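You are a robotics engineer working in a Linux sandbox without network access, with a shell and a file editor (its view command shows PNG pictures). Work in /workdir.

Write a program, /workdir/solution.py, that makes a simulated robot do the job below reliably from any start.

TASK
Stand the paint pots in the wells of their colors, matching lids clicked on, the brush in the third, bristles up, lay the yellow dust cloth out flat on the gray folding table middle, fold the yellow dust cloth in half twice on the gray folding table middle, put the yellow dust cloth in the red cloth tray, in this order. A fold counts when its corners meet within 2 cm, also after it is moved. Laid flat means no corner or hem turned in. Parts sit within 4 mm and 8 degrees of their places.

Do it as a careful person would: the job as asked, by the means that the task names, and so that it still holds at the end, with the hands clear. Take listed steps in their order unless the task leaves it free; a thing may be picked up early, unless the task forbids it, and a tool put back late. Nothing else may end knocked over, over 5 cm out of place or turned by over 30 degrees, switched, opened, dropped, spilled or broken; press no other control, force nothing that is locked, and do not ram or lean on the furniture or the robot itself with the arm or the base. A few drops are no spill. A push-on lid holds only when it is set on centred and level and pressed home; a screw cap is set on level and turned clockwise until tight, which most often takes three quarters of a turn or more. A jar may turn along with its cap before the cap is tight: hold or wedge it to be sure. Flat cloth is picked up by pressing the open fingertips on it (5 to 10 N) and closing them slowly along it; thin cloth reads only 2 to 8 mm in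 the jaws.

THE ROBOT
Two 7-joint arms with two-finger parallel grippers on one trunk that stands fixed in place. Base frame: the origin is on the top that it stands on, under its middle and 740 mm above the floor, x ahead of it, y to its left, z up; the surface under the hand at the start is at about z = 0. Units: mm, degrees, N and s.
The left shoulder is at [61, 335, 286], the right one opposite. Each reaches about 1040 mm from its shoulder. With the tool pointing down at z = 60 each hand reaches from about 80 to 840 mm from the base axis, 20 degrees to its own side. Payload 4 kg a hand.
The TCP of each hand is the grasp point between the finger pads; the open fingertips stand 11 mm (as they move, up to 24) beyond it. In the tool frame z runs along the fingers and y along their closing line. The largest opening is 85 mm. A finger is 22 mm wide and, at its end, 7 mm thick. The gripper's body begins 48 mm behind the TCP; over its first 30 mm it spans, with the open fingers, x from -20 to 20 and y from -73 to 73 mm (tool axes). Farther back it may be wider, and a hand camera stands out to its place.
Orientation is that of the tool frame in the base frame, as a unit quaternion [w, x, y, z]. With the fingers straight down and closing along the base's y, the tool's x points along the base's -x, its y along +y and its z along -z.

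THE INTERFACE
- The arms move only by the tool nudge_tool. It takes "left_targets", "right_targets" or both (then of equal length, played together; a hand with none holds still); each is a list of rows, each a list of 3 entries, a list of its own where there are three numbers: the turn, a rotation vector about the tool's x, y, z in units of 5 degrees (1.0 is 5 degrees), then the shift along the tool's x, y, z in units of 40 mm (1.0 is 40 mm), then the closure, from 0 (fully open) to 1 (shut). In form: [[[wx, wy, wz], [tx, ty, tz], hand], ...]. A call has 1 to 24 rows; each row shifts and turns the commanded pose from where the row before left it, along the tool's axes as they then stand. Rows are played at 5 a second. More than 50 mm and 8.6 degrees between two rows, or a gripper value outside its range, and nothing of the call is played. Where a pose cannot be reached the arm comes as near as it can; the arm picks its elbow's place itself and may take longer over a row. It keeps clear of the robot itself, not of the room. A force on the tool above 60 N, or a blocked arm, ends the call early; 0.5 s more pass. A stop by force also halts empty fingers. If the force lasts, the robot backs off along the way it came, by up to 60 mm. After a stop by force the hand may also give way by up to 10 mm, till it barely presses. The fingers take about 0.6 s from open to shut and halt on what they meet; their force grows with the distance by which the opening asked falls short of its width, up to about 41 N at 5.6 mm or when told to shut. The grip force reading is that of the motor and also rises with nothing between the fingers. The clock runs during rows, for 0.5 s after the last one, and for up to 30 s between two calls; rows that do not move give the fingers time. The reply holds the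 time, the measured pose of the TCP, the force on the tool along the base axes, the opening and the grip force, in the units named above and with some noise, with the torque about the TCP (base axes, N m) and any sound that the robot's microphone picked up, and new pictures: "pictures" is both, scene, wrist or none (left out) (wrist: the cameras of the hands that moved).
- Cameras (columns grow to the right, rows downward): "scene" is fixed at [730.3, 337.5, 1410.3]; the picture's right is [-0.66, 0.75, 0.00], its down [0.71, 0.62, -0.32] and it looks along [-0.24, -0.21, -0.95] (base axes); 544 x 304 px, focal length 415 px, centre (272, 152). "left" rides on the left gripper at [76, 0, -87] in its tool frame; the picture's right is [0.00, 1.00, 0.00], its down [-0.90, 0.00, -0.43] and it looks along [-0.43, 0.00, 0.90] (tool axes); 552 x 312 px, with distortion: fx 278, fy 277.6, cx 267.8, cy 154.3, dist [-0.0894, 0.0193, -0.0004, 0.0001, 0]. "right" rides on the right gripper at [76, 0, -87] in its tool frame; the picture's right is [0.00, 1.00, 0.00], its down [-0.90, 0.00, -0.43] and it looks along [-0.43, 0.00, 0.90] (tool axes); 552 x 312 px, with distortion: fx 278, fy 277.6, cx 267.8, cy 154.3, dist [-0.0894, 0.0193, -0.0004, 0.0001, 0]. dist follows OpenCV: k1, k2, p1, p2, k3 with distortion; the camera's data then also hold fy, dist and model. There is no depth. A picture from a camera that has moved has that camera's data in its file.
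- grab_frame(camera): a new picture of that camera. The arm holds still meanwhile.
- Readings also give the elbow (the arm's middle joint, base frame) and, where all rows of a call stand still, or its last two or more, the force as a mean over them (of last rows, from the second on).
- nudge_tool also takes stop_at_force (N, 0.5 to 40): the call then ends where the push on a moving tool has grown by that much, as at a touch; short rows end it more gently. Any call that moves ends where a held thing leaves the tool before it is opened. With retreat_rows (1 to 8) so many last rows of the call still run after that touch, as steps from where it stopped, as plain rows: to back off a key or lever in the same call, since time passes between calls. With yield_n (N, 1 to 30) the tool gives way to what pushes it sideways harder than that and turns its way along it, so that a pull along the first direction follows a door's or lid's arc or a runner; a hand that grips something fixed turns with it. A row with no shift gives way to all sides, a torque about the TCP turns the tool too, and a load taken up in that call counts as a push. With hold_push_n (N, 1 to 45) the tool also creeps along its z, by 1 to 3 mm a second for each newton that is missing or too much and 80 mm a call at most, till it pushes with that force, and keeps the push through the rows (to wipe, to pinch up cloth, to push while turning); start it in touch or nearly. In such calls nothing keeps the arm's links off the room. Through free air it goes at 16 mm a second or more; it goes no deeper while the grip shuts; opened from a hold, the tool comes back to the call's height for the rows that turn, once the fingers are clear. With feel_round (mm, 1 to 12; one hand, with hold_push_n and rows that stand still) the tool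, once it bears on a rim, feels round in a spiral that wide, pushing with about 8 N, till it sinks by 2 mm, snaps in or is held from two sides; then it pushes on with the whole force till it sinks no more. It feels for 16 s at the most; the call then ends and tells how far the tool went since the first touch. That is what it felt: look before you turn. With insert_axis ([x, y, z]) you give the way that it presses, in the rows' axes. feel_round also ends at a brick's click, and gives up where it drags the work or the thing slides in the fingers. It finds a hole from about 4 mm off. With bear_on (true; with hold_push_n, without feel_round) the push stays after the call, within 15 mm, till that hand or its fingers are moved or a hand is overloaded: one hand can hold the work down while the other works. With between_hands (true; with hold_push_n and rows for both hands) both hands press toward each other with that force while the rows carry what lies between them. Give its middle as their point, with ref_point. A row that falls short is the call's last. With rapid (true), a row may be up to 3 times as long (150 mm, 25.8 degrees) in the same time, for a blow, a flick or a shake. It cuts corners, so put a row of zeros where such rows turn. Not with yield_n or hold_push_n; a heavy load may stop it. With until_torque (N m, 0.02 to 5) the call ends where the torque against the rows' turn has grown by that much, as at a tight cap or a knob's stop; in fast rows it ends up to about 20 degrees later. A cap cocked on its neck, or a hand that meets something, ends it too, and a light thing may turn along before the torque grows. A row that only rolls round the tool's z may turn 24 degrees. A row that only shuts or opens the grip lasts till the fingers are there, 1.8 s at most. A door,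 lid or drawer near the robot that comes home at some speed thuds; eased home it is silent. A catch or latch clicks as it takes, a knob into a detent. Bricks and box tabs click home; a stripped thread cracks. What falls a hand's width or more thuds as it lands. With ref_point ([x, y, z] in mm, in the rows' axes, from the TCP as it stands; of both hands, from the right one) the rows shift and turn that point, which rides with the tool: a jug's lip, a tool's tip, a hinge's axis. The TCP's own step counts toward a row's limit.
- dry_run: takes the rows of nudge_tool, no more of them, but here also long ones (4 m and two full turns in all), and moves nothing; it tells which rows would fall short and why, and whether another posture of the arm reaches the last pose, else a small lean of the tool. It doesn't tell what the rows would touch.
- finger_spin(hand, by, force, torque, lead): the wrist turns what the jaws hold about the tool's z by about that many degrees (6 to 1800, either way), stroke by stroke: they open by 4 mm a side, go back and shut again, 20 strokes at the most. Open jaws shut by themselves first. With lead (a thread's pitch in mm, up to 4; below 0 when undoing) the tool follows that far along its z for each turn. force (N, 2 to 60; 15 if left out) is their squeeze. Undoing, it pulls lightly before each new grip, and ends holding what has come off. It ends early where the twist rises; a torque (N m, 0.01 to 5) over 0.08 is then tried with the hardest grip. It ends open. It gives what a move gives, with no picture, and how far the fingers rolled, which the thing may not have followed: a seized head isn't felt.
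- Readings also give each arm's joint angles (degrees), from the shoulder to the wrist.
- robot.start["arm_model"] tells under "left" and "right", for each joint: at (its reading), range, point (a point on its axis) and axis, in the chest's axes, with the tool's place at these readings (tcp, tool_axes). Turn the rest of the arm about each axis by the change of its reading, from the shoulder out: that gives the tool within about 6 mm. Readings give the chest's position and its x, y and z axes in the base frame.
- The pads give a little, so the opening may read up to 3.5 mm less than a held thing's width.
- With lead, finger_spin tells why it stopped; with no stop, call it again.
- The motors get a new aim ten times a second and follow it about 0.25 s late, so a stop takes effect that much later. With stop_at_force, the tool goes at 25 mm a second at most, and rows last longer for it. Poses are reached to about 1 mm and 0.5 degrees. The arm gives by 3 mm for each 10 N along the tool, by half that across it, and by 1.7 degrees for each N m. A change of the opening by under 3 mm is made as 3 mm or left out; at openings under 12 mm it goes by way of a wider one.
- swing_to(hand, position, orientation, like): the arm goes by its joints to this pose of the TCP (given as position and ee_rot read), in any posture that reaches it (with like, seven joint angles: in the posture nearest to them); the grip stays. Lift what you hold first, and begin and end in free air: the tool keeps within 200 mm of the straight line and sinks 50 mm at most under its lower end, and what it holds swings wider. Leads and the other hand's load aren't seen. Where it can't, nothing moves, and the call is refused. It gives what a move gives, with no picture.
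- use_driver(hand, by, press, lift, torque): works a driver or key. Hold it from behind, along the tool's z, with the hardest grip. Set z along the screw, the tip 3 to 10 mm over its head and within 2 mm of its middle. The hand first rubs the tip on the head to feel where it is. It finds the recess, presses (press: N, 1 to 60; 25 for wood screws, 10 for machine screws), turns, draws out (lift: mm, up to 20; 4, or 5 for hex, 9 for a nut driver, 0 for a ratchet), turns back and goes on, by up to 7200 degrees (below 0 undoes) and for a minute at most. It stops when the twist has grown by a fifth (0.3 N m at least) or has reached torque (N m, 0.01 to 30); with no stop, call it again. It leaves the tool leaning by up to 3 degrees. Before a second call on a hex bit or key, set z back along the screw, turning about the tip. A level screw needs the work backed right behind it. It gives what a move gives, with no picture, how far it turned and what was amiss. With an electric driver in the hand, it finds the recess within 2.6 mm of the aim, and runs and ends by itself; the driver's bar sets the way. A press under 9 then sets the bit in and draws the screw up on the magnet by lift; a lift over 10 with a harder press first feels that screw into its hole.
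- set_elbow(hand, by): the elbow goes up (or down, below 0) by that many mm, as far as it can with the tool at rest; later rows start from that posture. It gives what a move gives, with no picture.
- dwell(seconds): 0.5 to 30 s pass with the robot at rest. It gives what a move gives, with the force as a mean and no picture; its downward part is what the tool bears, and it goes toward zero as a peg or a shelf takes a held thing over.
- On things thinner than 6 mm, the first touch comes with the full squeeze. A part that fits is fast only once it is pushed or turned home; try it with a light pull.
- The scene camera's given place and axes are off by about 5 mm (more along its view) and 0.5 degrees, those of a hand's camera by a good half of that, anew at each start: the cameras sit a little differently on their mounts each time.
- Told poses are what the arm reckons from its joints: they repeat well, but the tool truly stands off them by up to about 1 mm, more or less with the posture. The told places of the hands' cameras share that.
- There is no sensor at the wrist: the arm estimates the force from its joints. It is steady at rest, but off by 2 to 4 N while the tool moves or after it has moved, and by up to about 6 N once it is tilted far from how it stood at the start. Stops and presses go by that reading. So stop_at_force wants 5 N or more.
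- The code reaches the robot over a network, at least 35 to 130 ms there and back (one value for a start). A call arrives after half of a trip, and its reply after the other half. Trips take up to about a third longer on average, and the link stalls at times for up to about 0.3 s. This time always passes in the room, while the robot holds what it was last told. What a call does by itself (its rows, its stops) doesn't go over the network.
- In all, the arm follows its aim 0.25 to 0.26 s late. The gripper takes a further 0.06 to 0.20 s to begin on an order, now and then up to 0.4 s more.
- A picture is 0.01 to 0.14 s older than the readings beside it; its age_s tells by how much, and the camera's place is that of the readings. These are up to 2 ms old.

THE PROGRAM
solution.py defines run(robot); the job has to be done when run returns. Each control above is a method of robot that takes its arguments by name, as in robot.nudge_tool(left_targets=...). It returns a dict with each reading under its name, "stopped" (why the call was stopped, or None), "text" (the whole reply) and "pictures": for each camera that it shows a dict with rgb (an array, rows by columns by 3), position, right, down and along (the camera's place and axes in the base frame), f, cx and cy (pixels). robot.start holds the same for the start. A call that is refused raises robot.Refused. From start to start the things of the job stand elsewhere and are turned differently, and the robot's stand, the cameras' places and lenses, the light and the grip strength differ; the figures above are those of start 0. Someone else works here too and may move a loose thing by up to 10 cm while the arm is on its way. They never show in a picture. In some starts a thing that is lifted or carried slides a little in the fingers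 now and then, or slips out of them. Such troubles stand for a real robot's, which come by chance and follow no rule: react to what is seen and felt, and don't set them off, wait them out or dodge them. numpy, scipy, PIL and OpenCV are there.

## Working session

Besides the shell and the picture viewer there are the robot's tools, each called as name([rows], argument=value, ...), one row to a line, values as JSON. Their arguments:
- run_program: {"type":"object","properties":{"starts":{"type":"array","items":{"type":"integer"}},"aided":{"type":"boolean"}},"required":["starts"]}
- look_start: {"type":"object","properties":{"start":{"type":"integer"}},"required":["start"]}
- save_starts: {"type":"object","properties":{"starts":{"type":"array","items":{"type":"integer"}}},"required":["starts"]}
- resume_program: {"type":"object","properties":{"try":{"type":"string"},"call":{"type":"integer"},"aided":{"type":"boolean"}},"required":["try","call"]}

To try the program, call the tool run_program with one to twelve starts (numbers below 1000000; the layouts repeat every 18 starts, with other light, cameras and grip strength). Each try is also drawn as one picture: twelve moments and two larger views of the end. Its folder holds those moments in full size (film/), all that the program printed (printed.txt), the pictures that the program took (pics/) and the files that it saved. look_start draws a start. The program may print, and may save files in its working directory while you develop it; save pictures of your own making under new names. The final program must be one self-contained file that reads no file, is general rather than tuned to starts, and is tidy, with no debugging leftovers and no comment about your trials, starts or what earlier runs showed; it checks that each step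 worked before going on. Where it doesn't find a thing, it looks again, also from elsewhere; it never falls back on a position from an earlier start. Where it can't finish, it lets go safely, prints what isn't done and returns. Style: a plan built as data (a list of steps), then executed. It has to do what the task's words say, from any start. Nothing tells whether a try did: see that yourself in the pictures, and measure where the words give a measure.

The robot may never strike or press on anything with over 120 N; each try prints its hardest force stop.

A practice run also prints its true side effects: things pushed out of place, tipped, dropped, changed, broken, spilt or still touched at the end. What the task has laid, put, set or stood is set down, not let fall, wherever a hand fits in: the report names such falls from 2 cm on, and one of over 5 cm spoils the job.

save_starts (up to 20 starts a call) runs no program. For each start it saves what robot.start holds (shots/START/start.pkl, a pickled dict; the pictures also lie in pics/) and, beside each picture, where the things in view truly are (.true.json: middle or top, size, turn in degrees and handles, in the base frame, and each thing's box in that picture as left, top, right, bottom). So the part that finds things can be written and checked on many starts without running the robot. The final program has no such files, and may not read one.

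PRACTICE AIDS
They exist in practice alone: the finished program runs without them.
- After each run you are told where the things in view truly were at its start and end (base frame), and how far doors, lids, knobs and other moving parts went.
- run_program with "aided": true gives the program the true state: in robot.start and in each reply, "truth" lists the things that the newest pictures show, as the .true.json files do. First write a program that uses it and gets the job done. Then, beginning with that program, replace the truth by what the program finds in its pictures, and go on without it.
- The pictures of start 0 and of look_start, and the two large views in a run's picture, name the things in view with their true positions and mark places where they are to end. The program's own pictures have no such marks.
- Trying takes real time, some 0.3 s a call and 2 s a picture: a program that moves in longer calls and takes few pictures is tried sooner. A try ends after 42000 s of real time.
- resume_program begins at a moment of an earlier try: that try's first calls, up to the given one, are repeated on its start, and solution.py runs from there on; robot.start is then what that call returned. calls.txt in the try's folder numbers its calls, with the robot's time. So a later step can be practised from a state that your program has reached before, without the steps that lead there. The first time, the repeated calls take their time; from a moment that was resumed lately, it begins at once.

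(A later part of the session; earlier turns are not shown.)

View /workdir/v/a.png

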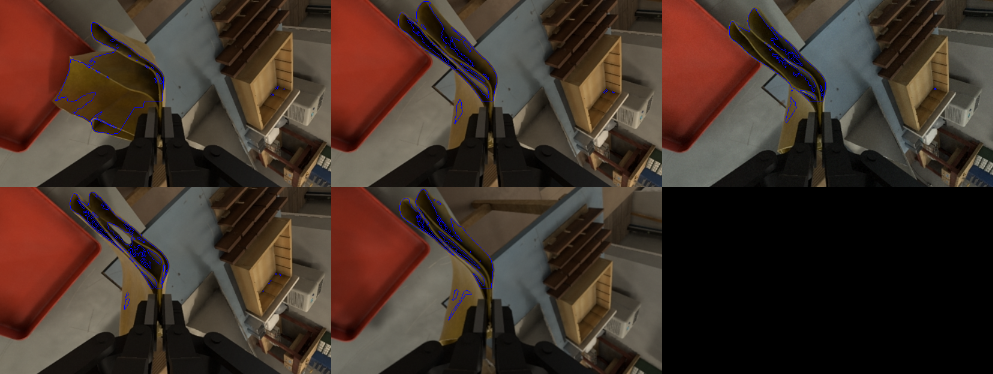

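```bash
cd /workdir && cat src/h_work.py
```

```text
# ---------------------------------------------------------------- the steps with the cloth
# A folded cloth's outline is kept in one order. Folded once: an open corner, the two ends of the crease, the other open
# corner. Folded twice: the second crease's open end, the cloth's centre, the first crease's ends, the corners that meet.

HALF, QUARTER = np.array([274.0, 167.0]), np.array([168.0, 139.0])


def ordered(quad, like):
    """The corners of a four-sided figure in the order of those of a like one."""
    orders = [np.roll(quad[::step], shift, 0) for step in (1, -1) for shift in range(4)]
    return min(orders, key=lambda order: ((order - order.mean(0) - like + like.mean(0)) ** 2).sum())


class ClothWork:
    """Spreading, folding and stowing the cloth; each step ends with a look at what it has done."""
    QUARTER_LIMITS = (12, 12, 10, 10)
    SECOND_LEAN = (-12, -24, -34, -38, -38, -38, -38)
    OVERHANG, FACE_LEAN, TRAY_LEAN = 34.0, 70.0, 25.0

    def __init__(self, scene):
        self.scene, self.body, self.handler = scene, scene.body, ClothHandler(scene)
        self.near, self.corners, self.first_fold = None, None, None
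        self.loose = None                                   # where the top layer of a folded cloth can be taken, and the way in
        self.awkward = []                                   # where the cloth has lain flat but could not be folded
        self.misses, self.creased = 0, False
        self.random = np.random.default_rng(0)

    def see(self, height, corners=None, z=2.0):
        """The cloth from above, whole if it can be had; it is sought all over the table if need be."""
        body, scene, yaw = self.body, self.scene, 0.0
        if corners is not None:
            self.near, yaw = corners.mean(0), np.clip(wrap(box_round(corners)[1] + 90, 180), -60, 60)
        if rows_between(body.right.aim, body.rest_pose(body.right)) > 0.5:
            body.travel({body.right: body.rest_pose(body.right)})
        spots, sheet = [spot[0] for spot in SURVEY + FURTHER], None
        for attempt in range(len(spots)):
            view = scene.look(self.near, height, yaw, ahead=0.17 * height)
            try:
                sheet = Sheet(view, self.near, z=z)
            except Trouble:
                self.near, height = np.array(spots[attempt], float), 500
                continue
            self.near = sheet.centre
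            if sheet.whole or attempt >= 3:
                return sheet
            height, yaw = min(height + 50, 560), (yaw, 30, -30)[attempt]
        raise Trouble("the cloth was not found")

    # ------------------------------------------------------------ spreading

    @staticmethod
    def corner_grip(corner, side):
        """The pinch near a corner that closes along its first or its second side."""
        along, turn = corner.sides[side], (1, -1)[side]
        angle = np.clip((corner.sides[1] - corner.sides[0]) % 360, 30, 90)
        depth = 30 + 12 / math.tan(math.radians(angle))
        return Grip(corner.xy + heading(along) * depth + heading(along + 90 * turn) * 12, along, 40, 15, slant=45 * turn)

    def edge_hold(self, grips, span, body):
        """The hold by two points of the cloth's edge. The wider they are apart, the less hangs below them."""
        length = min(np.prod(CLOTH) / (span + 29), CLOTH[0] + 10)
        return Lay(grips, span, length - 49, 30, max(span + 27, CLOTH[1] - 30), body, nearest=230,
                   lean=(Lay.LEAN / 2, Lay.LEAN, Lay.LEAN, Lay.LEAN, -2.5, -2.5), strict=6,
                   then=lambda flight: [self.first_hold(flight.shape, 6.0)],
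                   after=lambda flight: 15 * sum(abs(ordered(quad, flight.shape) - flight.shape).max() < 50 for quad in self.awkward))

    def corner_holds(self, sheet, luck):
        """Ways to hang the cloth by a hem or by one corner, each with its promise, the most promising first."""
        holds = []
        for (worth, a, b, length), sides in itertools.product(sheet.hems(), ((1, 0), (0, 0), (1, 1))):
            grips, askew = [self.corner_grip(a, sides[0]), self.corner_grip(b, sides[1])], sides != (1, 0)
            holds.append((worth * 0.45 ** askew, self.edge_hold(grips, length - 29 - 18 * askew, bearing(b.xy - a.xy) + 90)))
        for corner, side in itertools.product(sheet.corners()[:6], (0, 1)):
            grip = self.corner_grip(corner, side)
            holds.append((0.005 + 0.03 * corner.trust,
                          Lay([grip], 0, math.hypot(*CLOTH) - 45, 30, 200, grip.heading + grip.slant, stray=3, nearest=280)))
        return sorted(((worth * self.random.uniform(luck, 1), hold) for worth, hold in holds), key=lambda pair: -pair[0])

    def spread(self, sheet, luck):
        """Lifts the cloth and lays it down anew; gives its corners as they are meant to lie, or None."""
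        handler, least, flight = self.handler, math.inf, None
        for worth, hold in self.corner_holds(sheet, luck):
            doubt = -25 * math.log(worth + 1e-9)
            if doubt + 8 > least:
                break
            option = handler.plan(hold)
            if option and doubt + option.cost < least:
                least, flight = doubt + option.cost, option
        if not flight:
            raise Trouble("no corner of the cloth can be reached")
        return self.lay(flight, 9)

    def lay(self, flight, force):
        if self.handler.pinch(flight, force).min() < 1.6:
            return self.handler.put_back(flight, flight.hold.grips[0].opening + 2)
        self.loose = None
        self.handler.glide(flight)
        self.handler.set_down(flight)
        return flight.shape

    def unfold(self, attempt):
        """Opens a fold that is not true. A small, light pinch takes the top layer alone."""
        place, inward = self.loose
        grip = Grip(place + inward * (31, 46, 38)[attempt % 3], bearing(inward), 35 + 3 * attempt, slant=0.0)
        flight = self.handler.plan(Lay([grip], 0, 340, 40, 200, grip.heading, stray=3, nearest=280))
        return flight and self.lay(flight, 7 + attempt)

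    def smooth_corners(self, corners):
        """Presses down each corner, as one that stands up would be turned in by a fold."""
        for corner, before, after in zip(corners, np.roll(corners, 1, 0), np.roll(corners, -1, 0)):
            outward = unit(unit(corner - before) + unit(corner - after))
            self.handler.pat([corner - outward * 16], outward, sweep=28)

    def lay_flat(self):
        scene, shape = self.scene, None
        scene.heap = []
        self.near = scene.middle + (40, -30) if self.near is None else self.near
        scene.tray.find(scene.look(scene.tray.xy, 400, -20, ahead=60))
        for attempt in range(14):
            sheet = self.see(480, shape)
            limits = (18, 14, 9, 9) if self.creased else (5.5, 10, 7.5, 7.5) if attempt < 4 else (8, 12, 8, 8)
            placed = self.handler.outside(sheet.quad()) < 0.3
            if placed and sheet.fits(CLOTH, *np.add(limits, (1.5, 1.5, 0, 12))):
                self.smooth_corners(sheet.quad())
                sheet = self.see(480, sheet.quad())
            if placed and sheet.fits(CLOTH, *limits):
                self.first_fold = self.handler.plan(self.first_hold(sheet.quad()))
                if self.first_fold and self.first_fold.cost < FORBIDDEN / 2:
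                    return
                self.awkward.append(sheet.quad())
            if self.loose and sheet.folded and attempt < 3:
                shape = self.unfold(attempt)
            else:
                shape = self.spread(sheet, 1.0 if attempt < 2 and (shape is not None or not attempt) else 0.3)
        raise Trouble("the cloth does not come to lie flat")

    # ------------------------------------------------------------ folding

    @staticmethod
    def middle_hold(a, b, length, insets, opening=54.0, **how):
        """The hold by the two ends of a line across the middle of a cloth of this length."""
        line = unit(b - a)
        grips = [Grip(xy, bearing(line) + 90, opening, upright=7) for xy in (a + line * insets[0], b - line * insets[1])]
        return Hold(grips, apart(a, b) - sum(insets) - 2, (length - opening) / 2, opening / 2 - 4, apart(a, b), **how)

    def first_hold(self, corners, wider=None):
        """The hold by the middles of the long sides.

        A hem is a little wider for having been pulled taut. It had better come on top, since it then goes the longer way
        round the second fold. If it is not measured, the hem between the first two corners is so much wider."""
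        def second_holds(flight):
            half = flight.shape[[3, 0, 1, 2]]
            return [self.second_hold(spun(half - half.mean(0), turn) + half.mean(0) - (abs(turn) * 1.5, 0)) for turn in (0, -5, 5)]

        crosswise = apart(corners[1], corners[2]) > apart(corners[0], corners[1])
        corners = np.roll(corners, -int(crosswise), 0)
        wider = apart(corners[0], corners[3]) - apart(corners[1], corners[2]) if wider is None else wider * crosswise
        inset = (14, 17, 12)[self.misses % 3]
        return self.middle_hold(corners[:2].mean(0), corners[2:].mean(0), CLOTH[0], (inset, inset), lean=(-15, -34, -38),
                                rear=unit(corners[0] - corners[1]) * np.clip(wider, -8, 8), then=second_holds)

    def second_hold(self, half):
        """The hold by the middles of the open side and of the crease."""
        def turn_to_edge(flight):
            corners = self.landed_quarter(flight)
            return (wrap(120 - bearing(corners[3] - corners[1])) / 110) ** 2

        return self.middle_hold(half[[0, 3]].mean(0), half[1:3].mean(0), CLOTH[1], (16, 14), FULL_OPEN,
                                lean=self.SECOND_LEAN, after=turn_to_edge)

    @staticmethod
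    def landed_quarter(flight):
        open_end = flight.part(-1)[0][0]
        first = apart(open_end, flight.shape[0]) < apart(open_end, flight.shape[1])
        return flight.shape[[0, 1, 2, 3] if first else [1, 0, 3, 2]]

    def wings(self, flight):
        """What each hand's camera sees of the pinched cloth: for either side, how far it reaches mostly, and at the most."""
        return np.array([wings(self.scene.shoot(hand), hand) for hand in flight.keys])

    def fold_once(self):
        flight = self.first_fold
        held, reaches = self.handler.pinch(flight, 9), self.wings(flight)[:, :, 1]
        if held.min() < 1.9 or np.any(abs(reaches[:, 0] - reaches[:, 1]) > 16):
            self.misses += 1
            self.handler.put_back(flight, 80)
            raise Trouble("the middles of the cloth's sides could not be taken")
        self.handler.glide(flight)
        self.handler.let_go(flight)
        self.check_half(flight.shape[[3, 0, 1, 2]], 16)

    def check_half(self, corners, limit):
        """Looks at the cloth that is folded once: a layer that stands out makes it too long, or spoils its outline."""
        sheet = self.see(360, corners)
        self.corners = corners = ordered(sheet.quad(), corners)
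        self.loose = corners[[0, 3]].mean(0), unit(corners[1] + corners[2] - corners[0] - corners[3])
        skew = abs(apart(*corners[:2]) - apart(*corners[2:]))
        if skew > limit - 1.5 or apart(corners[0], corners[3]) > HALF[0] + limit or not sheet.fits(HALF, limit + 4, 12, limit, limit):
            raise Trouble("the first fold is not true")

    def press_side(self, a, b, height):
        """Presses the folded cloth's side between these two corners flat."""
        line = unit(b - a)
        outward = across(line) * np.sign(across(line) @ (a - self.corners.mean(0)))
        self.handler.pat(np.linspace(a + line * 13, b - line * 13, round(apart(a, b) / 28)) - outward * 7, outward, height)

    def press_crease(self):
        self.press_side(*self.corners[1:3], 2.0)
        self.creased = True
        self.check_half(self.corners, 8)

    def take_both_layers(self):
        """Pinches the cloth that is folded once. Both layers are held if neither stays behind on the table."""
        for _ in range(3):
            flight = self.handler.plan(self.second_hold(self.corners))
            if not flight:
                break
            held, reaches = self.handler.pinch(flight, 14), self.wings(flight)
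            mostly, most = reaches[:, :, 0], reaches[:, :, 1]
            if held.min() > 3 and held.max() < 9.5 and not (np.any(abs(np.diff(mostly)) > 12) or np.any(most - mostly > 10)):
                return flight
            self.handler.put_back(flight, FULL_OPEN)
            self.check_half(self.corners, 10)
        raise Trouble("both layers of the cloth could not be taken")

    def fold_again(self):
        flight = self.take_both_layers()
        self.handler.glide(flight)
        self.handler.let_go(flight)
        self.check_quarter(self.landed_quarter(flight), 8)
        self.press_side(*self.corners[:2], 5.0)
        self.check_quarter(self.corners, 0)

    def check_quarter(self, corners, slack):
        sheet = self.see(260, corners, 3)
        self.corners = corners = ordered(sheet.quad(), corners)
        self.loose = corners[0] + unit(corners[3] - corners[0]) * 45, unit(corners[1] - corners[0])
        if not sheet.fits(QUARTER, *np.add(self.QUARTER_LIMITS, slack)):
            raise Trouble("the second fold is not true")

    # ------------------------------------------------------------ into the tray

    def slide_to_edge(self):
        """Slides the folded cloth till the corners that meet stand out over the table's left edge."""
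        edge, shape = self.scene.middle[1] + HALF_TABLE[1], self.corners - self.corners[3]
        shape = spun(shape, 120 - bearing(-shape[1]))
        for short in (14, 0, 0, 0):
            goal = shape + (400, edge + self.OVERHANG - short)
            self.handler.drag(self.corners, goal)
            quad = ordered(self.see(260, goal, 3).quad(), goal)
            self.corners = spun(shape - shape[1], bearing(quad[0] - quad[1] + quad[3] - quad[2])
                                - bearing(shape[0] - shape[1] + shape[3] - shape[2])) + quad[1]
            if abs(self.corners[3, 1] - edge - self.OVERHANG) < 4:
                return
        raise Trouble("the cloth did not come to the table's edge")

    def tray_flight(self):
        """The hand's keys from the grip on the corners that meet, over the table and down into the tray."""
        tray, corners, hand = self.scene.tray, self.corners, self.body.left
        outward = unit(corners[3] - corners[1])
        facing, edge = bearing(outward), self.scene.middle[1] + HALF_TABLE[1]
        grip = corners[3] - outward * (corners[3, 1] - edge - 11 * abs(outward[0]) - 4) / outward[1]
        drop, slant = apart(grip, corners[1]), wrap(facing - bearing(corners[3] - corners[2]))
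        ways, costs = [], []
        for turn, side, hanging, landing in itertools.product(range(4), (-90, 90), (20, 32, 44), (self.TRAY_LEAN, 16)):
            yaw = tray.yaw + 90 * turn
            course = facing + wrap(yaw + slant - facing)
            ahead, slack = heading(course), (np.roll(tray.INSIDE, turn) - QUARTER) / 2
            end = tray.xy + ahead * (drop - math.hypot(*QUARTER) / 2) \
                - spun((slack - np.minimum(20, slack)) * np.sign(heading(slant)), yaw)
            rise = ((0, 4, self.FACE_LEAN), (5, 50, self.FACE_LEAN - 15), (50, 160, 40), (110, drop + 125, 20))
            glide = ((drop + 26, drop + 125, hanging), (drop + 26, drop + 50, hanging), (drop - 6, drop + 2, hanging),
                     (drop / 2 - 16, drop / 2 + 4, (hanging + landing) / 2), (18, 38, landing), (0, 12, landing))
            ways.append([tip_pose(grip - outward * back, z, facing + side, -outward * lean) for back, z, lean in rise]
                        + [tip_pose(end - ahead * back, z, course + side, -ahead * lean) for back, z, lean in glide])
            costs.append(abs(hanging - 30) / 20 + (self.TRAY_LEAN - landing) / 2 + turn % 2)
        costs = self.body.rate({hand: np.array(ways)}) + costs
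        if costs.min() >= FORBIDDEN:
            raise Trouble("no way into the tray")
        return np.array(ways[np.argmin(costs)]), outward

    def stow(self):
        body, hand, tray = self.body, self.body.left, self.scene.tray
        tray.find(self.scene.look(tray.xy, 400, -20, ahead=60))
        self.slide_to_edge()
        keys, outward = self.tray_flight()
        beside = moved(keys[0], outward * 55, opening=70)
        body.travel({hand: moved(beside, dz=135)})
        body.play_out(Path(hand).to(beside).to(moved(keys[0], opening=70), speed=70).wait(1))
        body.play_out(Path(hand).grip(14, 4).grip(0).wait(2))
        if hand.opening < 2.5:
            body.play_out(Path(hand).grip(70, 3).to(beside, speed=70).up(135))
            raise Trouble("the fingers missed the folded cloth")
        body.play_out(Path(hand).through([keys[1:3]], 110).through([keys[3:5]], 190).through([keys[5:6]], 120).wait(5))
        body.play_out(Path(hand).through([keys[6:8]], 130).through([keys[8:]], 80).wait(1))
        axes, loose = axes_of(hand.aim), moved(hand.aim, opening=32)
        loose[:3] += axes[:, 1] * np.sign(axes[2, 1]) * 14
        body.play_out(Path(hand).to(loose, rows=3).wait(2))
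        body.play_out(Path(hand).to(loose - np.r_[axes[:, 2] * 45, np.zeros(4)], speed=70).up(90))
        inside = rectangle(tray.xy, tray.yaw, *tray.INSIDE)
        if not self.see(280, inside, tray.FLOOR + 3).fits(QUARTER, 20, 20, 20, 20):
            raise Trouble("the cloth does not lie folded in the tray")
```

```bash
cd /workdir && cat src/g_cloth.py
```

```text
# ---------------------------------------------------------------- handling the cloth
# Most moves with the cloth are of one kind: pinch it, let it hang, glide it onto the table and let go.
# Held by two corners it spreads out. Held by the ends of its middle line it falls in half, corner on corner.

MIDDLE_SIZE = 400.0
ROBOT_BLOCKS = [block((0, 0), (0, 0), 50, 60), block((0, 0), (42, 0), 32, 110),
                block((61, 335), (61, 335), 54, 300), block((61, -335), (61, -335), 54, 300)]


@dataclasses.dataclass
class Grip:
    """A place to pinch: the fingers close along the heading, give or take the play in degrees."""
    xy: np.ndarray
    heading: float
    opening: float
    play: float = 0.0
    height: float = 2.0
    upright: float = 12.0       # the lean that costs one
    slant: float = None         # at a corner: from the heading to the line that halves the corner


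@dataclasses.dataclass
class Hold:
    """How the cloth hangs from its grips, and how it is to lie behind them when it has landed."""
    grips: list
    span: float                 # between the hands
    drop: float                 # from the fingertips down to the hem
    lead: float                 # of the cloth ahead of the hands
    width: float
    body: float = None          # held by an edge or a corner: the heading from there into the cloth
    lean: tuple = (0.0,)        # of the fingers, in the last keys
    strict: float = 12.0        # the miss of that lean that costs one
    rear: tuple = (0.0, 0.0)    # toward the side that had better trail, as long as the cost of its leading
    stray: float = 25.0         # the cost of landing wholly outside the table's middle
    nearest: float = 0.0        # the least x that is sought for the middle of the landed cloth
    then: object = None         # from a flight to the holds that may come next, the likeliest first
    after: object = None        # from a flight to the further cost of how it leaves the cloth
    EXACT = 0                   # in so many last keys the lean has to be the wished one

    @property
    def length(self):
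        return self.drop + self.lead

    @property
    def glide(self):
        """Rows of distance ahead and height of the fingertips that lay the cloth out behind them, hem first."""
        drop = self.drop
        return np.array([(0, drop + 18), (70, drop - 22), (drop / 2 + 58, drop / 2), (drop + 14, 32), (drop + 36, 18)])


class Lay(Hold):
    """A hold by an edge. Its glide ends straight down, so that the held hem lands ahead, and with a stroke onward."""
    OVER, SLANT, PULL, LEAN, EXACT = 28.0, -4.0, 2.8, 28.0, 2

    @property
    def length(self):
        return self.drop + self.lead + 20

    @property
    def glide(self):
        drop, end = self.drop, self.drop + 32
        return np.vstack([super().glide[:3], (drop + 10, self.OVER + 16), (end, self.OVER),
                          (end + self.SLANT, 10), (end + self.SLANT, 5), (end + 35, 5)])


@dataclasses.dataclass
class Flight:
    """A planned move: each hand's grip and its keys from the pinch on, and how the cloth lands."""
    cost: float
    hold: Hold
    grips: dict
    keys: dict
    course: float
    shape: np.ndarray           # the landed cloth's corners, the two by the hands first

    def part(self, first, last=None):
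        return [keys[first:last] for keys in self.keys.values()]


class ClothHandler:
    """Plans and makes single moves with the cloth."""

    def __init__(self, scene):
        self.scene, self.body = scene, scene.body

    # ------------------------------------------------------------ planning

    @staticmethod
    def pinch_ways(hand, grip):
        """The ways down onto a grip, with their costs."""
        ways, costs = [], []
        for turn in (0.0, -grip.play, grip.play)[:3 if grip.play else 1]:
            for yaw in hand.yaws(grip.xy, grip.heading + 90 + turn):
                for lean in (0, -4, 4, -10, 10, -20, 20):
                    low = tip_pose(grip.xy + heading(yaw) * lean * 0.4, grip.height + abs(lean) * 0.17, yaw,
                                   heading(yaw) * lean, grip.opening)
                    ways.append([moved(low, dz=SAFE_HEIGHT), moved(low, dz=40), low])
                    costs.append((turn / 15) ** 2 + (lean / grip.upright) ** 2)
        return np.array(ways), np.array(costs)

    def pinches(self, grips, keep=3):
        """The cheapest ways to take the grips, no two alike in their wrists' turns: (cost, {hand: (grip, pose)})."""
        body, found = self.body, []
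        for hands in itertools.permutations(body.hands):
            options = [self.pinch_ways(hand, grip) for hand, grip in zip(hands, grips)]
            options += [(np.array([[body.rest_pose(hands[1])] * 3]), 0.0)] * (2 - len(grips))
            trials = [Rehearsal(hand, ways, body.blocks(), steps=1) for hand, (ways, _) in zip(hands, options)]
            costs = [trial.cost + extra for trial, (_, extra) in zip(trials, options)]
            picks = np.array(list(itertools.product(*[np.argsort(cost)[:10] for cost in costs])))
            gaps = gap_between(trials[0].balls[picks[:, 0]], COARSE_RADII, trials[1].balls[picks[:, 1]], COARSE_RADII)
            total = sum(cost[pick] for cost, pick in zip(costs, picks.T)) + 2 * tightest(gaps, 10, 45)
            seen = []
            for i in np.argsort(total):
                lows = np.array([trial.ways[pick, -1] for trial, pick in zip(trials, picks[i])])
                if total[i] < FORBIDDEN and all(abs(lows[:, 3] - other).max() > 90 for other in seen):
                    seen.append(lows[:, 3])
                    found.append((float(total[i]), dict(zip(hands, zip(grips, lows)))))
        return sorted(found, key=lambda option: option[0])[:keep]

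    def ease(self, grips):
        """The cost of taking these grips."""
        return min([FORBIDDEN] + [cost for cost, _ in self.pinches(grips, 1)])

    def outside(self, corners):
        """The share of a rectangle that lies outside the table's middle."""
        u, v = (share.reshape(-1, 1) for share in np.meshgrid(*[np.linspace(0.03, 0.97, 12)] * 2))
        points = corners[..., :1, :] + u * (corners[..., 1:2, :] - corners[..., :1, :]) \
            + v * (corners[..., 3:, :] - corners[..., :1, :])
        return np.clip((abs(points - self.scene.middle).max(-1) - MIDDLE_SIZE / 2) / 24 + 0.5, 0, 1).mean(-1)

    def room(self, points):
        """How far these places on the table are from the robot and from all that stands there."""
        tray = self.scene.tray
        beside = (abs(spun(points - tray.xy, -tray.yaw)) - (tray.LENGTH / 2, tray.WIDTH / 2)).max(-1)
        return np.minimum(plan_gap(points, np.array(ROBOT_BLOCKS + self.body.things())).min(-1), beside)

    def landings(self, hold):
        """Places to land the cloth on: rows of cost, the hands' last x and y, and their course; and the cloth's corners."""
        shifts = np.array([(x, y) for x in range(-40, 161, 20) for y in range(-120, 121, 30)], float)
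        centres = np.maximum(self.scene.middle, (hold.nearest, -math.inf)) + shifts
        along, aside = np.linspace(20 - hold.glide[-1, 0], hold.lead + 6, 21), np.linspace(-0.5, 0.5, 17) * hold.width
        swept = np.array([*itertools.product(along, aside[::8]), *itertools.product(along[::10], aside)])
        rows, corners = [], []
        for course in range(-180, 180, 15):
            ends = centres + heading(course) * (hold.length / 2 - hold.lead)
            shapes = centres[:, None] + rectangle((0, 0), course, hold.length, hold.width)
            cost = hold.stray * self.outside(shapes) + (shifts ** 2).sum(1) / 130 ** 2 \
                + 2 * squeeze(self.room(ends[:, None] + spun(swept, course)).min(1), 4, 25)
            best = np.argsort(cost)[[0, 1, 2, 4, 7, 11, 17, 25]]
            rows.append(np.c_[cost[best], ends[best], np.full(len(best), course)]), corners.append(shapes[best])
        rows, corners = np.vstack(rows), np.vstack(corners)
        return rows[rows[:, 0] < FORBIDDEN], corners[rows[:, 0] < FORBIDDEN]

    @staticmethod
    def ways(hold, taken, ends, courses):
        """For each landing, each hand's keys from the pinch to the end of the glide, and how far the cloth turns."""
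        glide, places = hold.glide, np.array([grip.xy for grip, _ in taken.values()])
        centre = places.mean(0)
        line = bearing(places[0] - places[-1]) if len(places) == 2 else hold.body + 90
        if hold.body is None:
            turns = wrap(courses - line - 90, 180)
        else:
            ahead = line + 90 + 180 * (abs(wrap(line + 90 - hold.body)) < 90)
            turns = wrap(courses - ahead)
        onward = np.array([heading(course) for course in courses])
        shares = np.r_[0, 0, 0.33, 0.67, [1] * (1 + len(glide))]
        ways = {}
        for (hand, (grip, low)), side in zip(taken.items(), (1, -1) if len(places) == 2 else (0,)):
            half = np.array([[heading(line + turn * share) * side for share in shares] for turn in turns])
            keys = np.zeros(half.shape[:2] + (7,))
            keys[:, :, :2] = centre + (ends - onward * glide[-1, 0] - centre)[:, None] * shares[:, None] + half * hold.span / 2
            keys[:, 5:, :2] += onward[:, None] * glide[:, :1]
            keys[:, 0, :2] = grip.xy
            keys[:, :, 2] = np.r_[max(min(110.0, hold.drop / 2), tip_of(low)[2]), [hold.drop + 45] * 4, glide[:, 1]]
            twist = 0.0
            if grip.slant is not None:
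                twist = wrap(bearing(-heading(line) * side - heading(ahead)) - grip.heading - grip.slant)
            keys[:, :, 3] = low[3] + turns[:, None] * shares + twist * np.r_[0, 0.5, [1] * (3 + len(glide))]
            ways[hand] = keys
        wishes = onward[:, None] * np.r_[[0] * (len(shares) - len(hold.lean)), hold.lean][:, None]
        leans = easy_leans({hand: keys[:, :, :3].reshape(-1, 3) for hand, keys in ways.items()}, wishes.reshape(-1, 2))
        for hand, (grip, low) in taken.items():
            keys = ways[hand]
            misses, last = leans[hand].reshape(wishes.shape) - wishes, len(shares) - hold.EXACT
            misses[:, last:] *= np.maximum(0, 1 - 6 / (np.linalg.norm(misses[:, last:], axis=2, keepdims=True) + 1e-9))
            keys[:, :, 4:6] = wishes + misses
            keys[:, 0, 4:6] = (keys[:, 0, 4:6] + low[4:6]) / 2
            ways[hand] = np.concatenate([np.tile(low, (len(turns), 1, 1)), by_tips(keys)], 1)
        return ways, turns

    def flights(self, hold):
        """The flights that can be made with a hold, the easiest first."""
        pinches = self.pinches(hold.grips)
        rows, shapes = self.landings(hold) if pinches else ((), ())
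        flights = []
        for cost, taken in pinches if len(rows) else ():
            ways, turns = self.ways(hold, taken, rows[:, 1:3], rows[:, 3])
            total = cost + rows[:, 0] + (turns / 120) ** 2 \
                + np.maximum(0, np.array([heading(angle) for angle in rows[:, 3] - turns]) @ hold.rear)
            easy, onward = np.ones(len(rows), bool), np.array([heading(course) for course in rows[:, 3]])
            for hand, keys in ways.items():
                leans = (keys[:, -len(hold.lean):, 4:6] * onward[:, None]).sum(2)
                total += (((leans - hold.lean) / hold.strict) ** 2).mean(1)
                if hold.EXACT:
                    total += 1.5 * np.maximum(leans[:, -1], 0) + np.linalg.norm(keys[:, -1, 4:6], axis=1) / 3
                azimuth = np.degrees(np.arctan2(*(keys[:, :, 1::-1] - hand.model.shoulder[1::-1]).transpose(2, 0, 1)))
                easy &= abs(keys[:, :, 3] - azimuth).max(1) < 185
            picks = np.flatnonzero(easy)[np.argsort(total[easy])[:48]]
            strains = self.body.rate({hand: keys[picks] for hand, keys in ways.items()}) if len(picks) else ()
            flights += [(Flight(total[i] + strain, hold, {hand: grip for hand, (grip, _) in taken.items()},
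                                {hand: keys[i] for hand, keys in ways.items()}, rows[i, 3], shapes[i]), strain)
                        for i, strain in zip(picks, strains)]
        flights.sort(key=lambda pair: pair[0].cost)
        for flight, strain in flights[:3] if flights and flights[0][0].cost >= FORBIDDEN else ():
            eased, flight.keys = self.body.polish(flight.keys, np.r_[[0.02] * (len(hold.glide) + 4), 0.1, 0.3])
            flight.cost += eased - strain
        return sorted((flight for flight, _ in flights if flight.cost < FORBIDDEN), key=lambda flight: flight.cost)

    def plan(self, hold):
        """The best flight for a hold, with a view to the move that is to follow it; or None."""
        tried = []
        for flight in self.flights(hold):
            if flight.cost >= min([FORBIDDEN] + [other.cost - 0.3 for other in tried]) or len(tried) == 16:
                break
            if all(abs(flight.shape - other.shape).max() > 45 for other in tried):
                flight.cost += hold.after(flight) if hold.after else 0
                if hold.then:
                    flight.cost += min(FORBIDDEN / 2, max(self.ease(following.grips) for following in hold.then(flight)))
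                tried.append(flight)
        tried.sort(key=lambda flight: flight.cost)
        best = None
        for flight in tried[:5]:
            if best and best.cost < flight.cost + 1.5:
                break
            if hold.then and flight.cost < FORBIDDEN / 2:
                following = self.flights(hold.then(flight)[0])
                flight.cost += min(following[0].cost, FORBIDDEN / 4) * 0.7 if following else FORBIDDEN / 2
            best = flight if not best or flight.cost < best.cost else best
        return best

    # ------------------------------------------------------------ moving

    def hover(self, lows):
        """Brings the fingertips just over these poses; a hand with none keeps out of the way."""
        body = self.body
        body.travel({hand: moved(lows[hand], dz=SAFE_HEIGHT) if hand in lows else body.rest_pose(hand) for hand in body.hands})
        body.play_out(Path(*lows).to(*[moved(low, dz=14) for low in lows.values()]))

    def press(self, hands, force):
        """Sets the hovering fingertips on the cloth."""
        self.body.play_out(Path(*hands).up(-13, rows=2))
        self.body.play(Path(*hands).wait(4), hold_push_n=force)

    def slide_jaws(self, hands, openings, force, stroke=(0.0, 0.0)):
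        """Opens or closes the fingers step by step while their tips stay pressed on the cloth.

        The tips reach out as they close, and the hand makes room for that a row late, so that the push never drops."""
        path, step = Path(*hands), np.array(stroke) / len(openings)
        rises = 0.6 * np.diff(tip_reach(np.r_[hands[0].aim[6], openings]))
        for opening, rise in zip(openings, rises if rises.sum() < 0 else np.r_[0.3, rises]):
            path.to(*[moved(p, step, rise, opening) for p in path.ends()])
        self.body.play(path.wait(2) if step.any() else path, hold_push_n=force)

    def rise_to(self, hands, height, speed):
        self.body.play_out(Path(*hands).to(*[moved(hand.aim, dz=height - tip_of(hand.aim)[2]) for hand in hands], speed=speed))

    def pinch(self, flight, force):
        """Pinches the cloth up and lifts it a little; gives the thickness in each of the hold's grips."""
        hands, opening = list(flight.keys), flight.hold.grips[0].opening
        self.hover({hand: keys[0] for hand, keys in flight.keys.items()})
        self.press(hands, force)
        self.slide_jaws(hands, [*np.linspace(opening, 14, max(2, round(opening / 16)))[1:], 0.0], force)
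        self.rise_to(hands, 26, 60)
        return np.array([hand.opening for hand in hands])

    def put_back(self, flight, opening):
        """Undoes a pinch: the fingers draw the cloth flat again as they open."""
        hands = list(flight.keys)
        self.rise_to(hands, 4, 60)
        self.body.play(Path(*hands).wait(3), hold_push_n=7)
        self.slide_jaws(hands, np.linspace(14, opening, round(opening / 14)), 7)
        self.rise_to(hands, 35, 90)

    def hang(self, flight):
        """Lifts the pinched cloth and draws the hands apart, a hem till it is taut. The rest of the flight keeps that span."""
        hands, wide = list(flight.keys), [keys[2] for keys in flight.keys.values()]
        slack = max(0.0, flight.hold.span - apart(flight.hold.grips[0].xy, flight.hold.grips[-1].xy))
        line = unit((tip_of(wide[0]) - tip_of(wide[-1]))[:2])

        def widened(by):
            return [moved(p, side * line * by / 2) for p, side in zip(wide, (1, -1))]

        def tension():
            return float((hands[-1].force - hands[0].force)[:2] @ line / 2)

        self.body.play_out(Path(*hands).through(flight.part(1, 2), 130).through([[p] for p in widened(-slack)], 190).wait(1))
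        if len(hands) < 2:
            return
        gain = -min(slack, 16) * isinstance(flight.hold, Lay)
        if slack + gain > 8 and self.body.play(Path(*hands).to(*widened(gain), speed=14), stop_at_force=12):
            gain = apart(*[tip_of(hand.pose) for hand in hands]) - flight.hold.span - 8
        if isinstance(flight.hold, Lay):
            for gain in np.arange(gain, min(gain + 37, 21), 4):
                self.body.play_out(Path(*hands).to(*widened(gain)).wait(3))
                if tension() > Lay.PULL:
                    break
            log('EV taut', round(flight.hold.span + gain), round(tension(), 1))
        first, second = flight.part(2)
        lines = (first - second)[:, :2] / np.linalg.norm((first - second)[:, :2], axis=1, keepdims=True)
        first[:, :2] += lines * gain / 2
        second[:, :2] -= lines * gain / 2

    def glide(self, flight):
        """Lets the pinched cloth hang, and lays it out behind the hands."""
        hands = list(flight.keys)
        self.hang(flight)
        self.body.play_out(Path(*hands).through(flight.part(2, 7), 190).wait(4))
        self.body.play_out(Path(*hands).through(flight.part(7, 9), 150).through(flight.part(9, 11), 90))

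    def let_go(self, flight):
        """Lets go of a crease and draws the fingers off it."""
        path = Path(*flight.keys).grip(36, 2).wait(1)
        self.body.play_out(path.to(*[moved(p, heading(flight.course) * 40, 30) for p in path.ends()], speed=80).up(70))

    def set_down(self, flight):
        """Lands the held hem. The fingers open, pressed on it, as they stroke onward, and so draw the pinches flat."""
        hands, landed = list(flight.keys), [moved(keys[-2], dz=np.linalg.norm(keys[-2, 4:6]) * 0.17) for keys in flight.keys.values()]
        self.body.play_out(Path(*hands).through(flight.part(-3, -2), 60).to(*landed, speed=60).wait(1))
        self.body.play(Path(*hands).wait(4), hold_push_n=9)
        self.slide_jaws(hands, np.linspace(12, 44, 5), 9, heading(flight.course) * np.diff(flight.hold.glide[-2:, 0]))
        self.body.play_out(Path(*hands).up(30, speed=90).up(70))

    def pat(self, spots, outward, height=2.0, sweep=0.0):
        """Presses the cloth flat with the shut fingertips, spot after spot. They sweep outward so far before they press."""
        body, options = self.body, []
        for hand in body.hands:
            ways, costs = [], []
            for yaw, lean, aside in itertools.product(hand.yaws(spots[0], bearing(outward) + 90), (0, -10, 10, -20, 20), (0, -5, 5)):
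                lows = [tip_pose(spot, height + abs(aside) * 0.19, yaw, outward * lean + across(outward) * aside)
                        for spot in (spots[0], spots[-1])]
                first = moved(lows[0], -outward * sweep)
                ways.append([moved(first, dz=SAFE_HEIGHT), first, *lows, moved(lows[1], dz=SAFE_HEIGHT)])
                costs.append((lean / 14) ** 2 + (aside / 4) ** 2 + abs(yaw - hand.aim[3]) / 180)
            costs = body.rate({hand: np.array(ways)}) + costs
            options.append((costs.min() + (hand is body.right), hand, ways[np.argmin(costs)]))
        cost, hand, way = min(options, key=lambda option: option[0])
        if cost >= FORBIDDEN:
            for part in np.array_split(spots, 2) if len(spots) > 2 else ():
                self.pat(part, outward, height, sweep)
            return
        body.travel({other: way[0] if other is hand else body.rest_pose(other) for other in body.hands})
        path = Path(hand)
        for low in np.linspace(way[2], way[3], len(spots)):
            first = moved(low, -outward * sweep)
            body.play_out(path.to(moved(first, dz=26)).through([[moved(first, dz=3), moved(low, dz=3)]], 60))
            body.play(Path(hand).wait(5), hold_push_n=14)
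            path = Path(hand).to(moved(low, dz=26))
        body.play_out(path.up(100))

    def drag(self, corners, goal):
        """Slides a folded cloth, with the open fingertips pressed on its middle, till its corners lie at the goal."""
        hand, start, end = self.body.left, corners.mean(0), goal.mean(0)
        diagonal = bearing(corners[3] - corners[1])
        shares, ways, costs = np.linspace(0, 1, 7), [], []
        least = wrap(bearing(goal[3] - goal[1]) - diagonal)
        for bow, late, yaw, lean, whole in itertools.product((0, 0.12, -0.1, -0.2), (0.0, 0.35), hand.yaws(start, diagonal, 45),
                                                             (0, -8, 8, -16, 16), (least, least + 360)[:1 + (least < -90)]):
            places = start + np.outer(shares, end - start) + np.outer(np.sin(np.pi * shares ** 0.7), across(end - start) * bow)
            turns = whole * np.clip((shares - late) / 0.6, 0, 1)
            room = self.room(np.array([place + spun(corners - start, turn) for place, turn in zip(places, turns)]))
            ways.append([pose(place, 7 + abs(lean) * 0.17, yaw + turn, heading(yaw + turn) * lean, 80) for place, turn in zip(places, turns)])
            costs.append(abs(bow) * 8 + abs(lean) / 4 + late + abs(whole) / 90 + abs(wrap(yaw - diagonal - 90, 180)) / 20
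                         + 3 * np.minimum(squeeze(room[1:].min(), 0, 30), 20))
        ways = by_tips(ways)
        costs = self.body.rate({hand: ways}) + costs
        if costs.min() >= FORBIDDEN:
            raise Trouble("no way to slide the cloth")
        way = ways[np.argmin(costs)]
        self.hover({hand: way[0]})
        self.press([hand], 9)
        self.body.play(Path(hand).through([way[1:] + np.eye(7)[2] * (hand.aim[2] - way[0, 2])], 90).wait(1), hold_push_n=9)
        self.body.play_out(Path(hand).up(30, speed=80).up(70))
```

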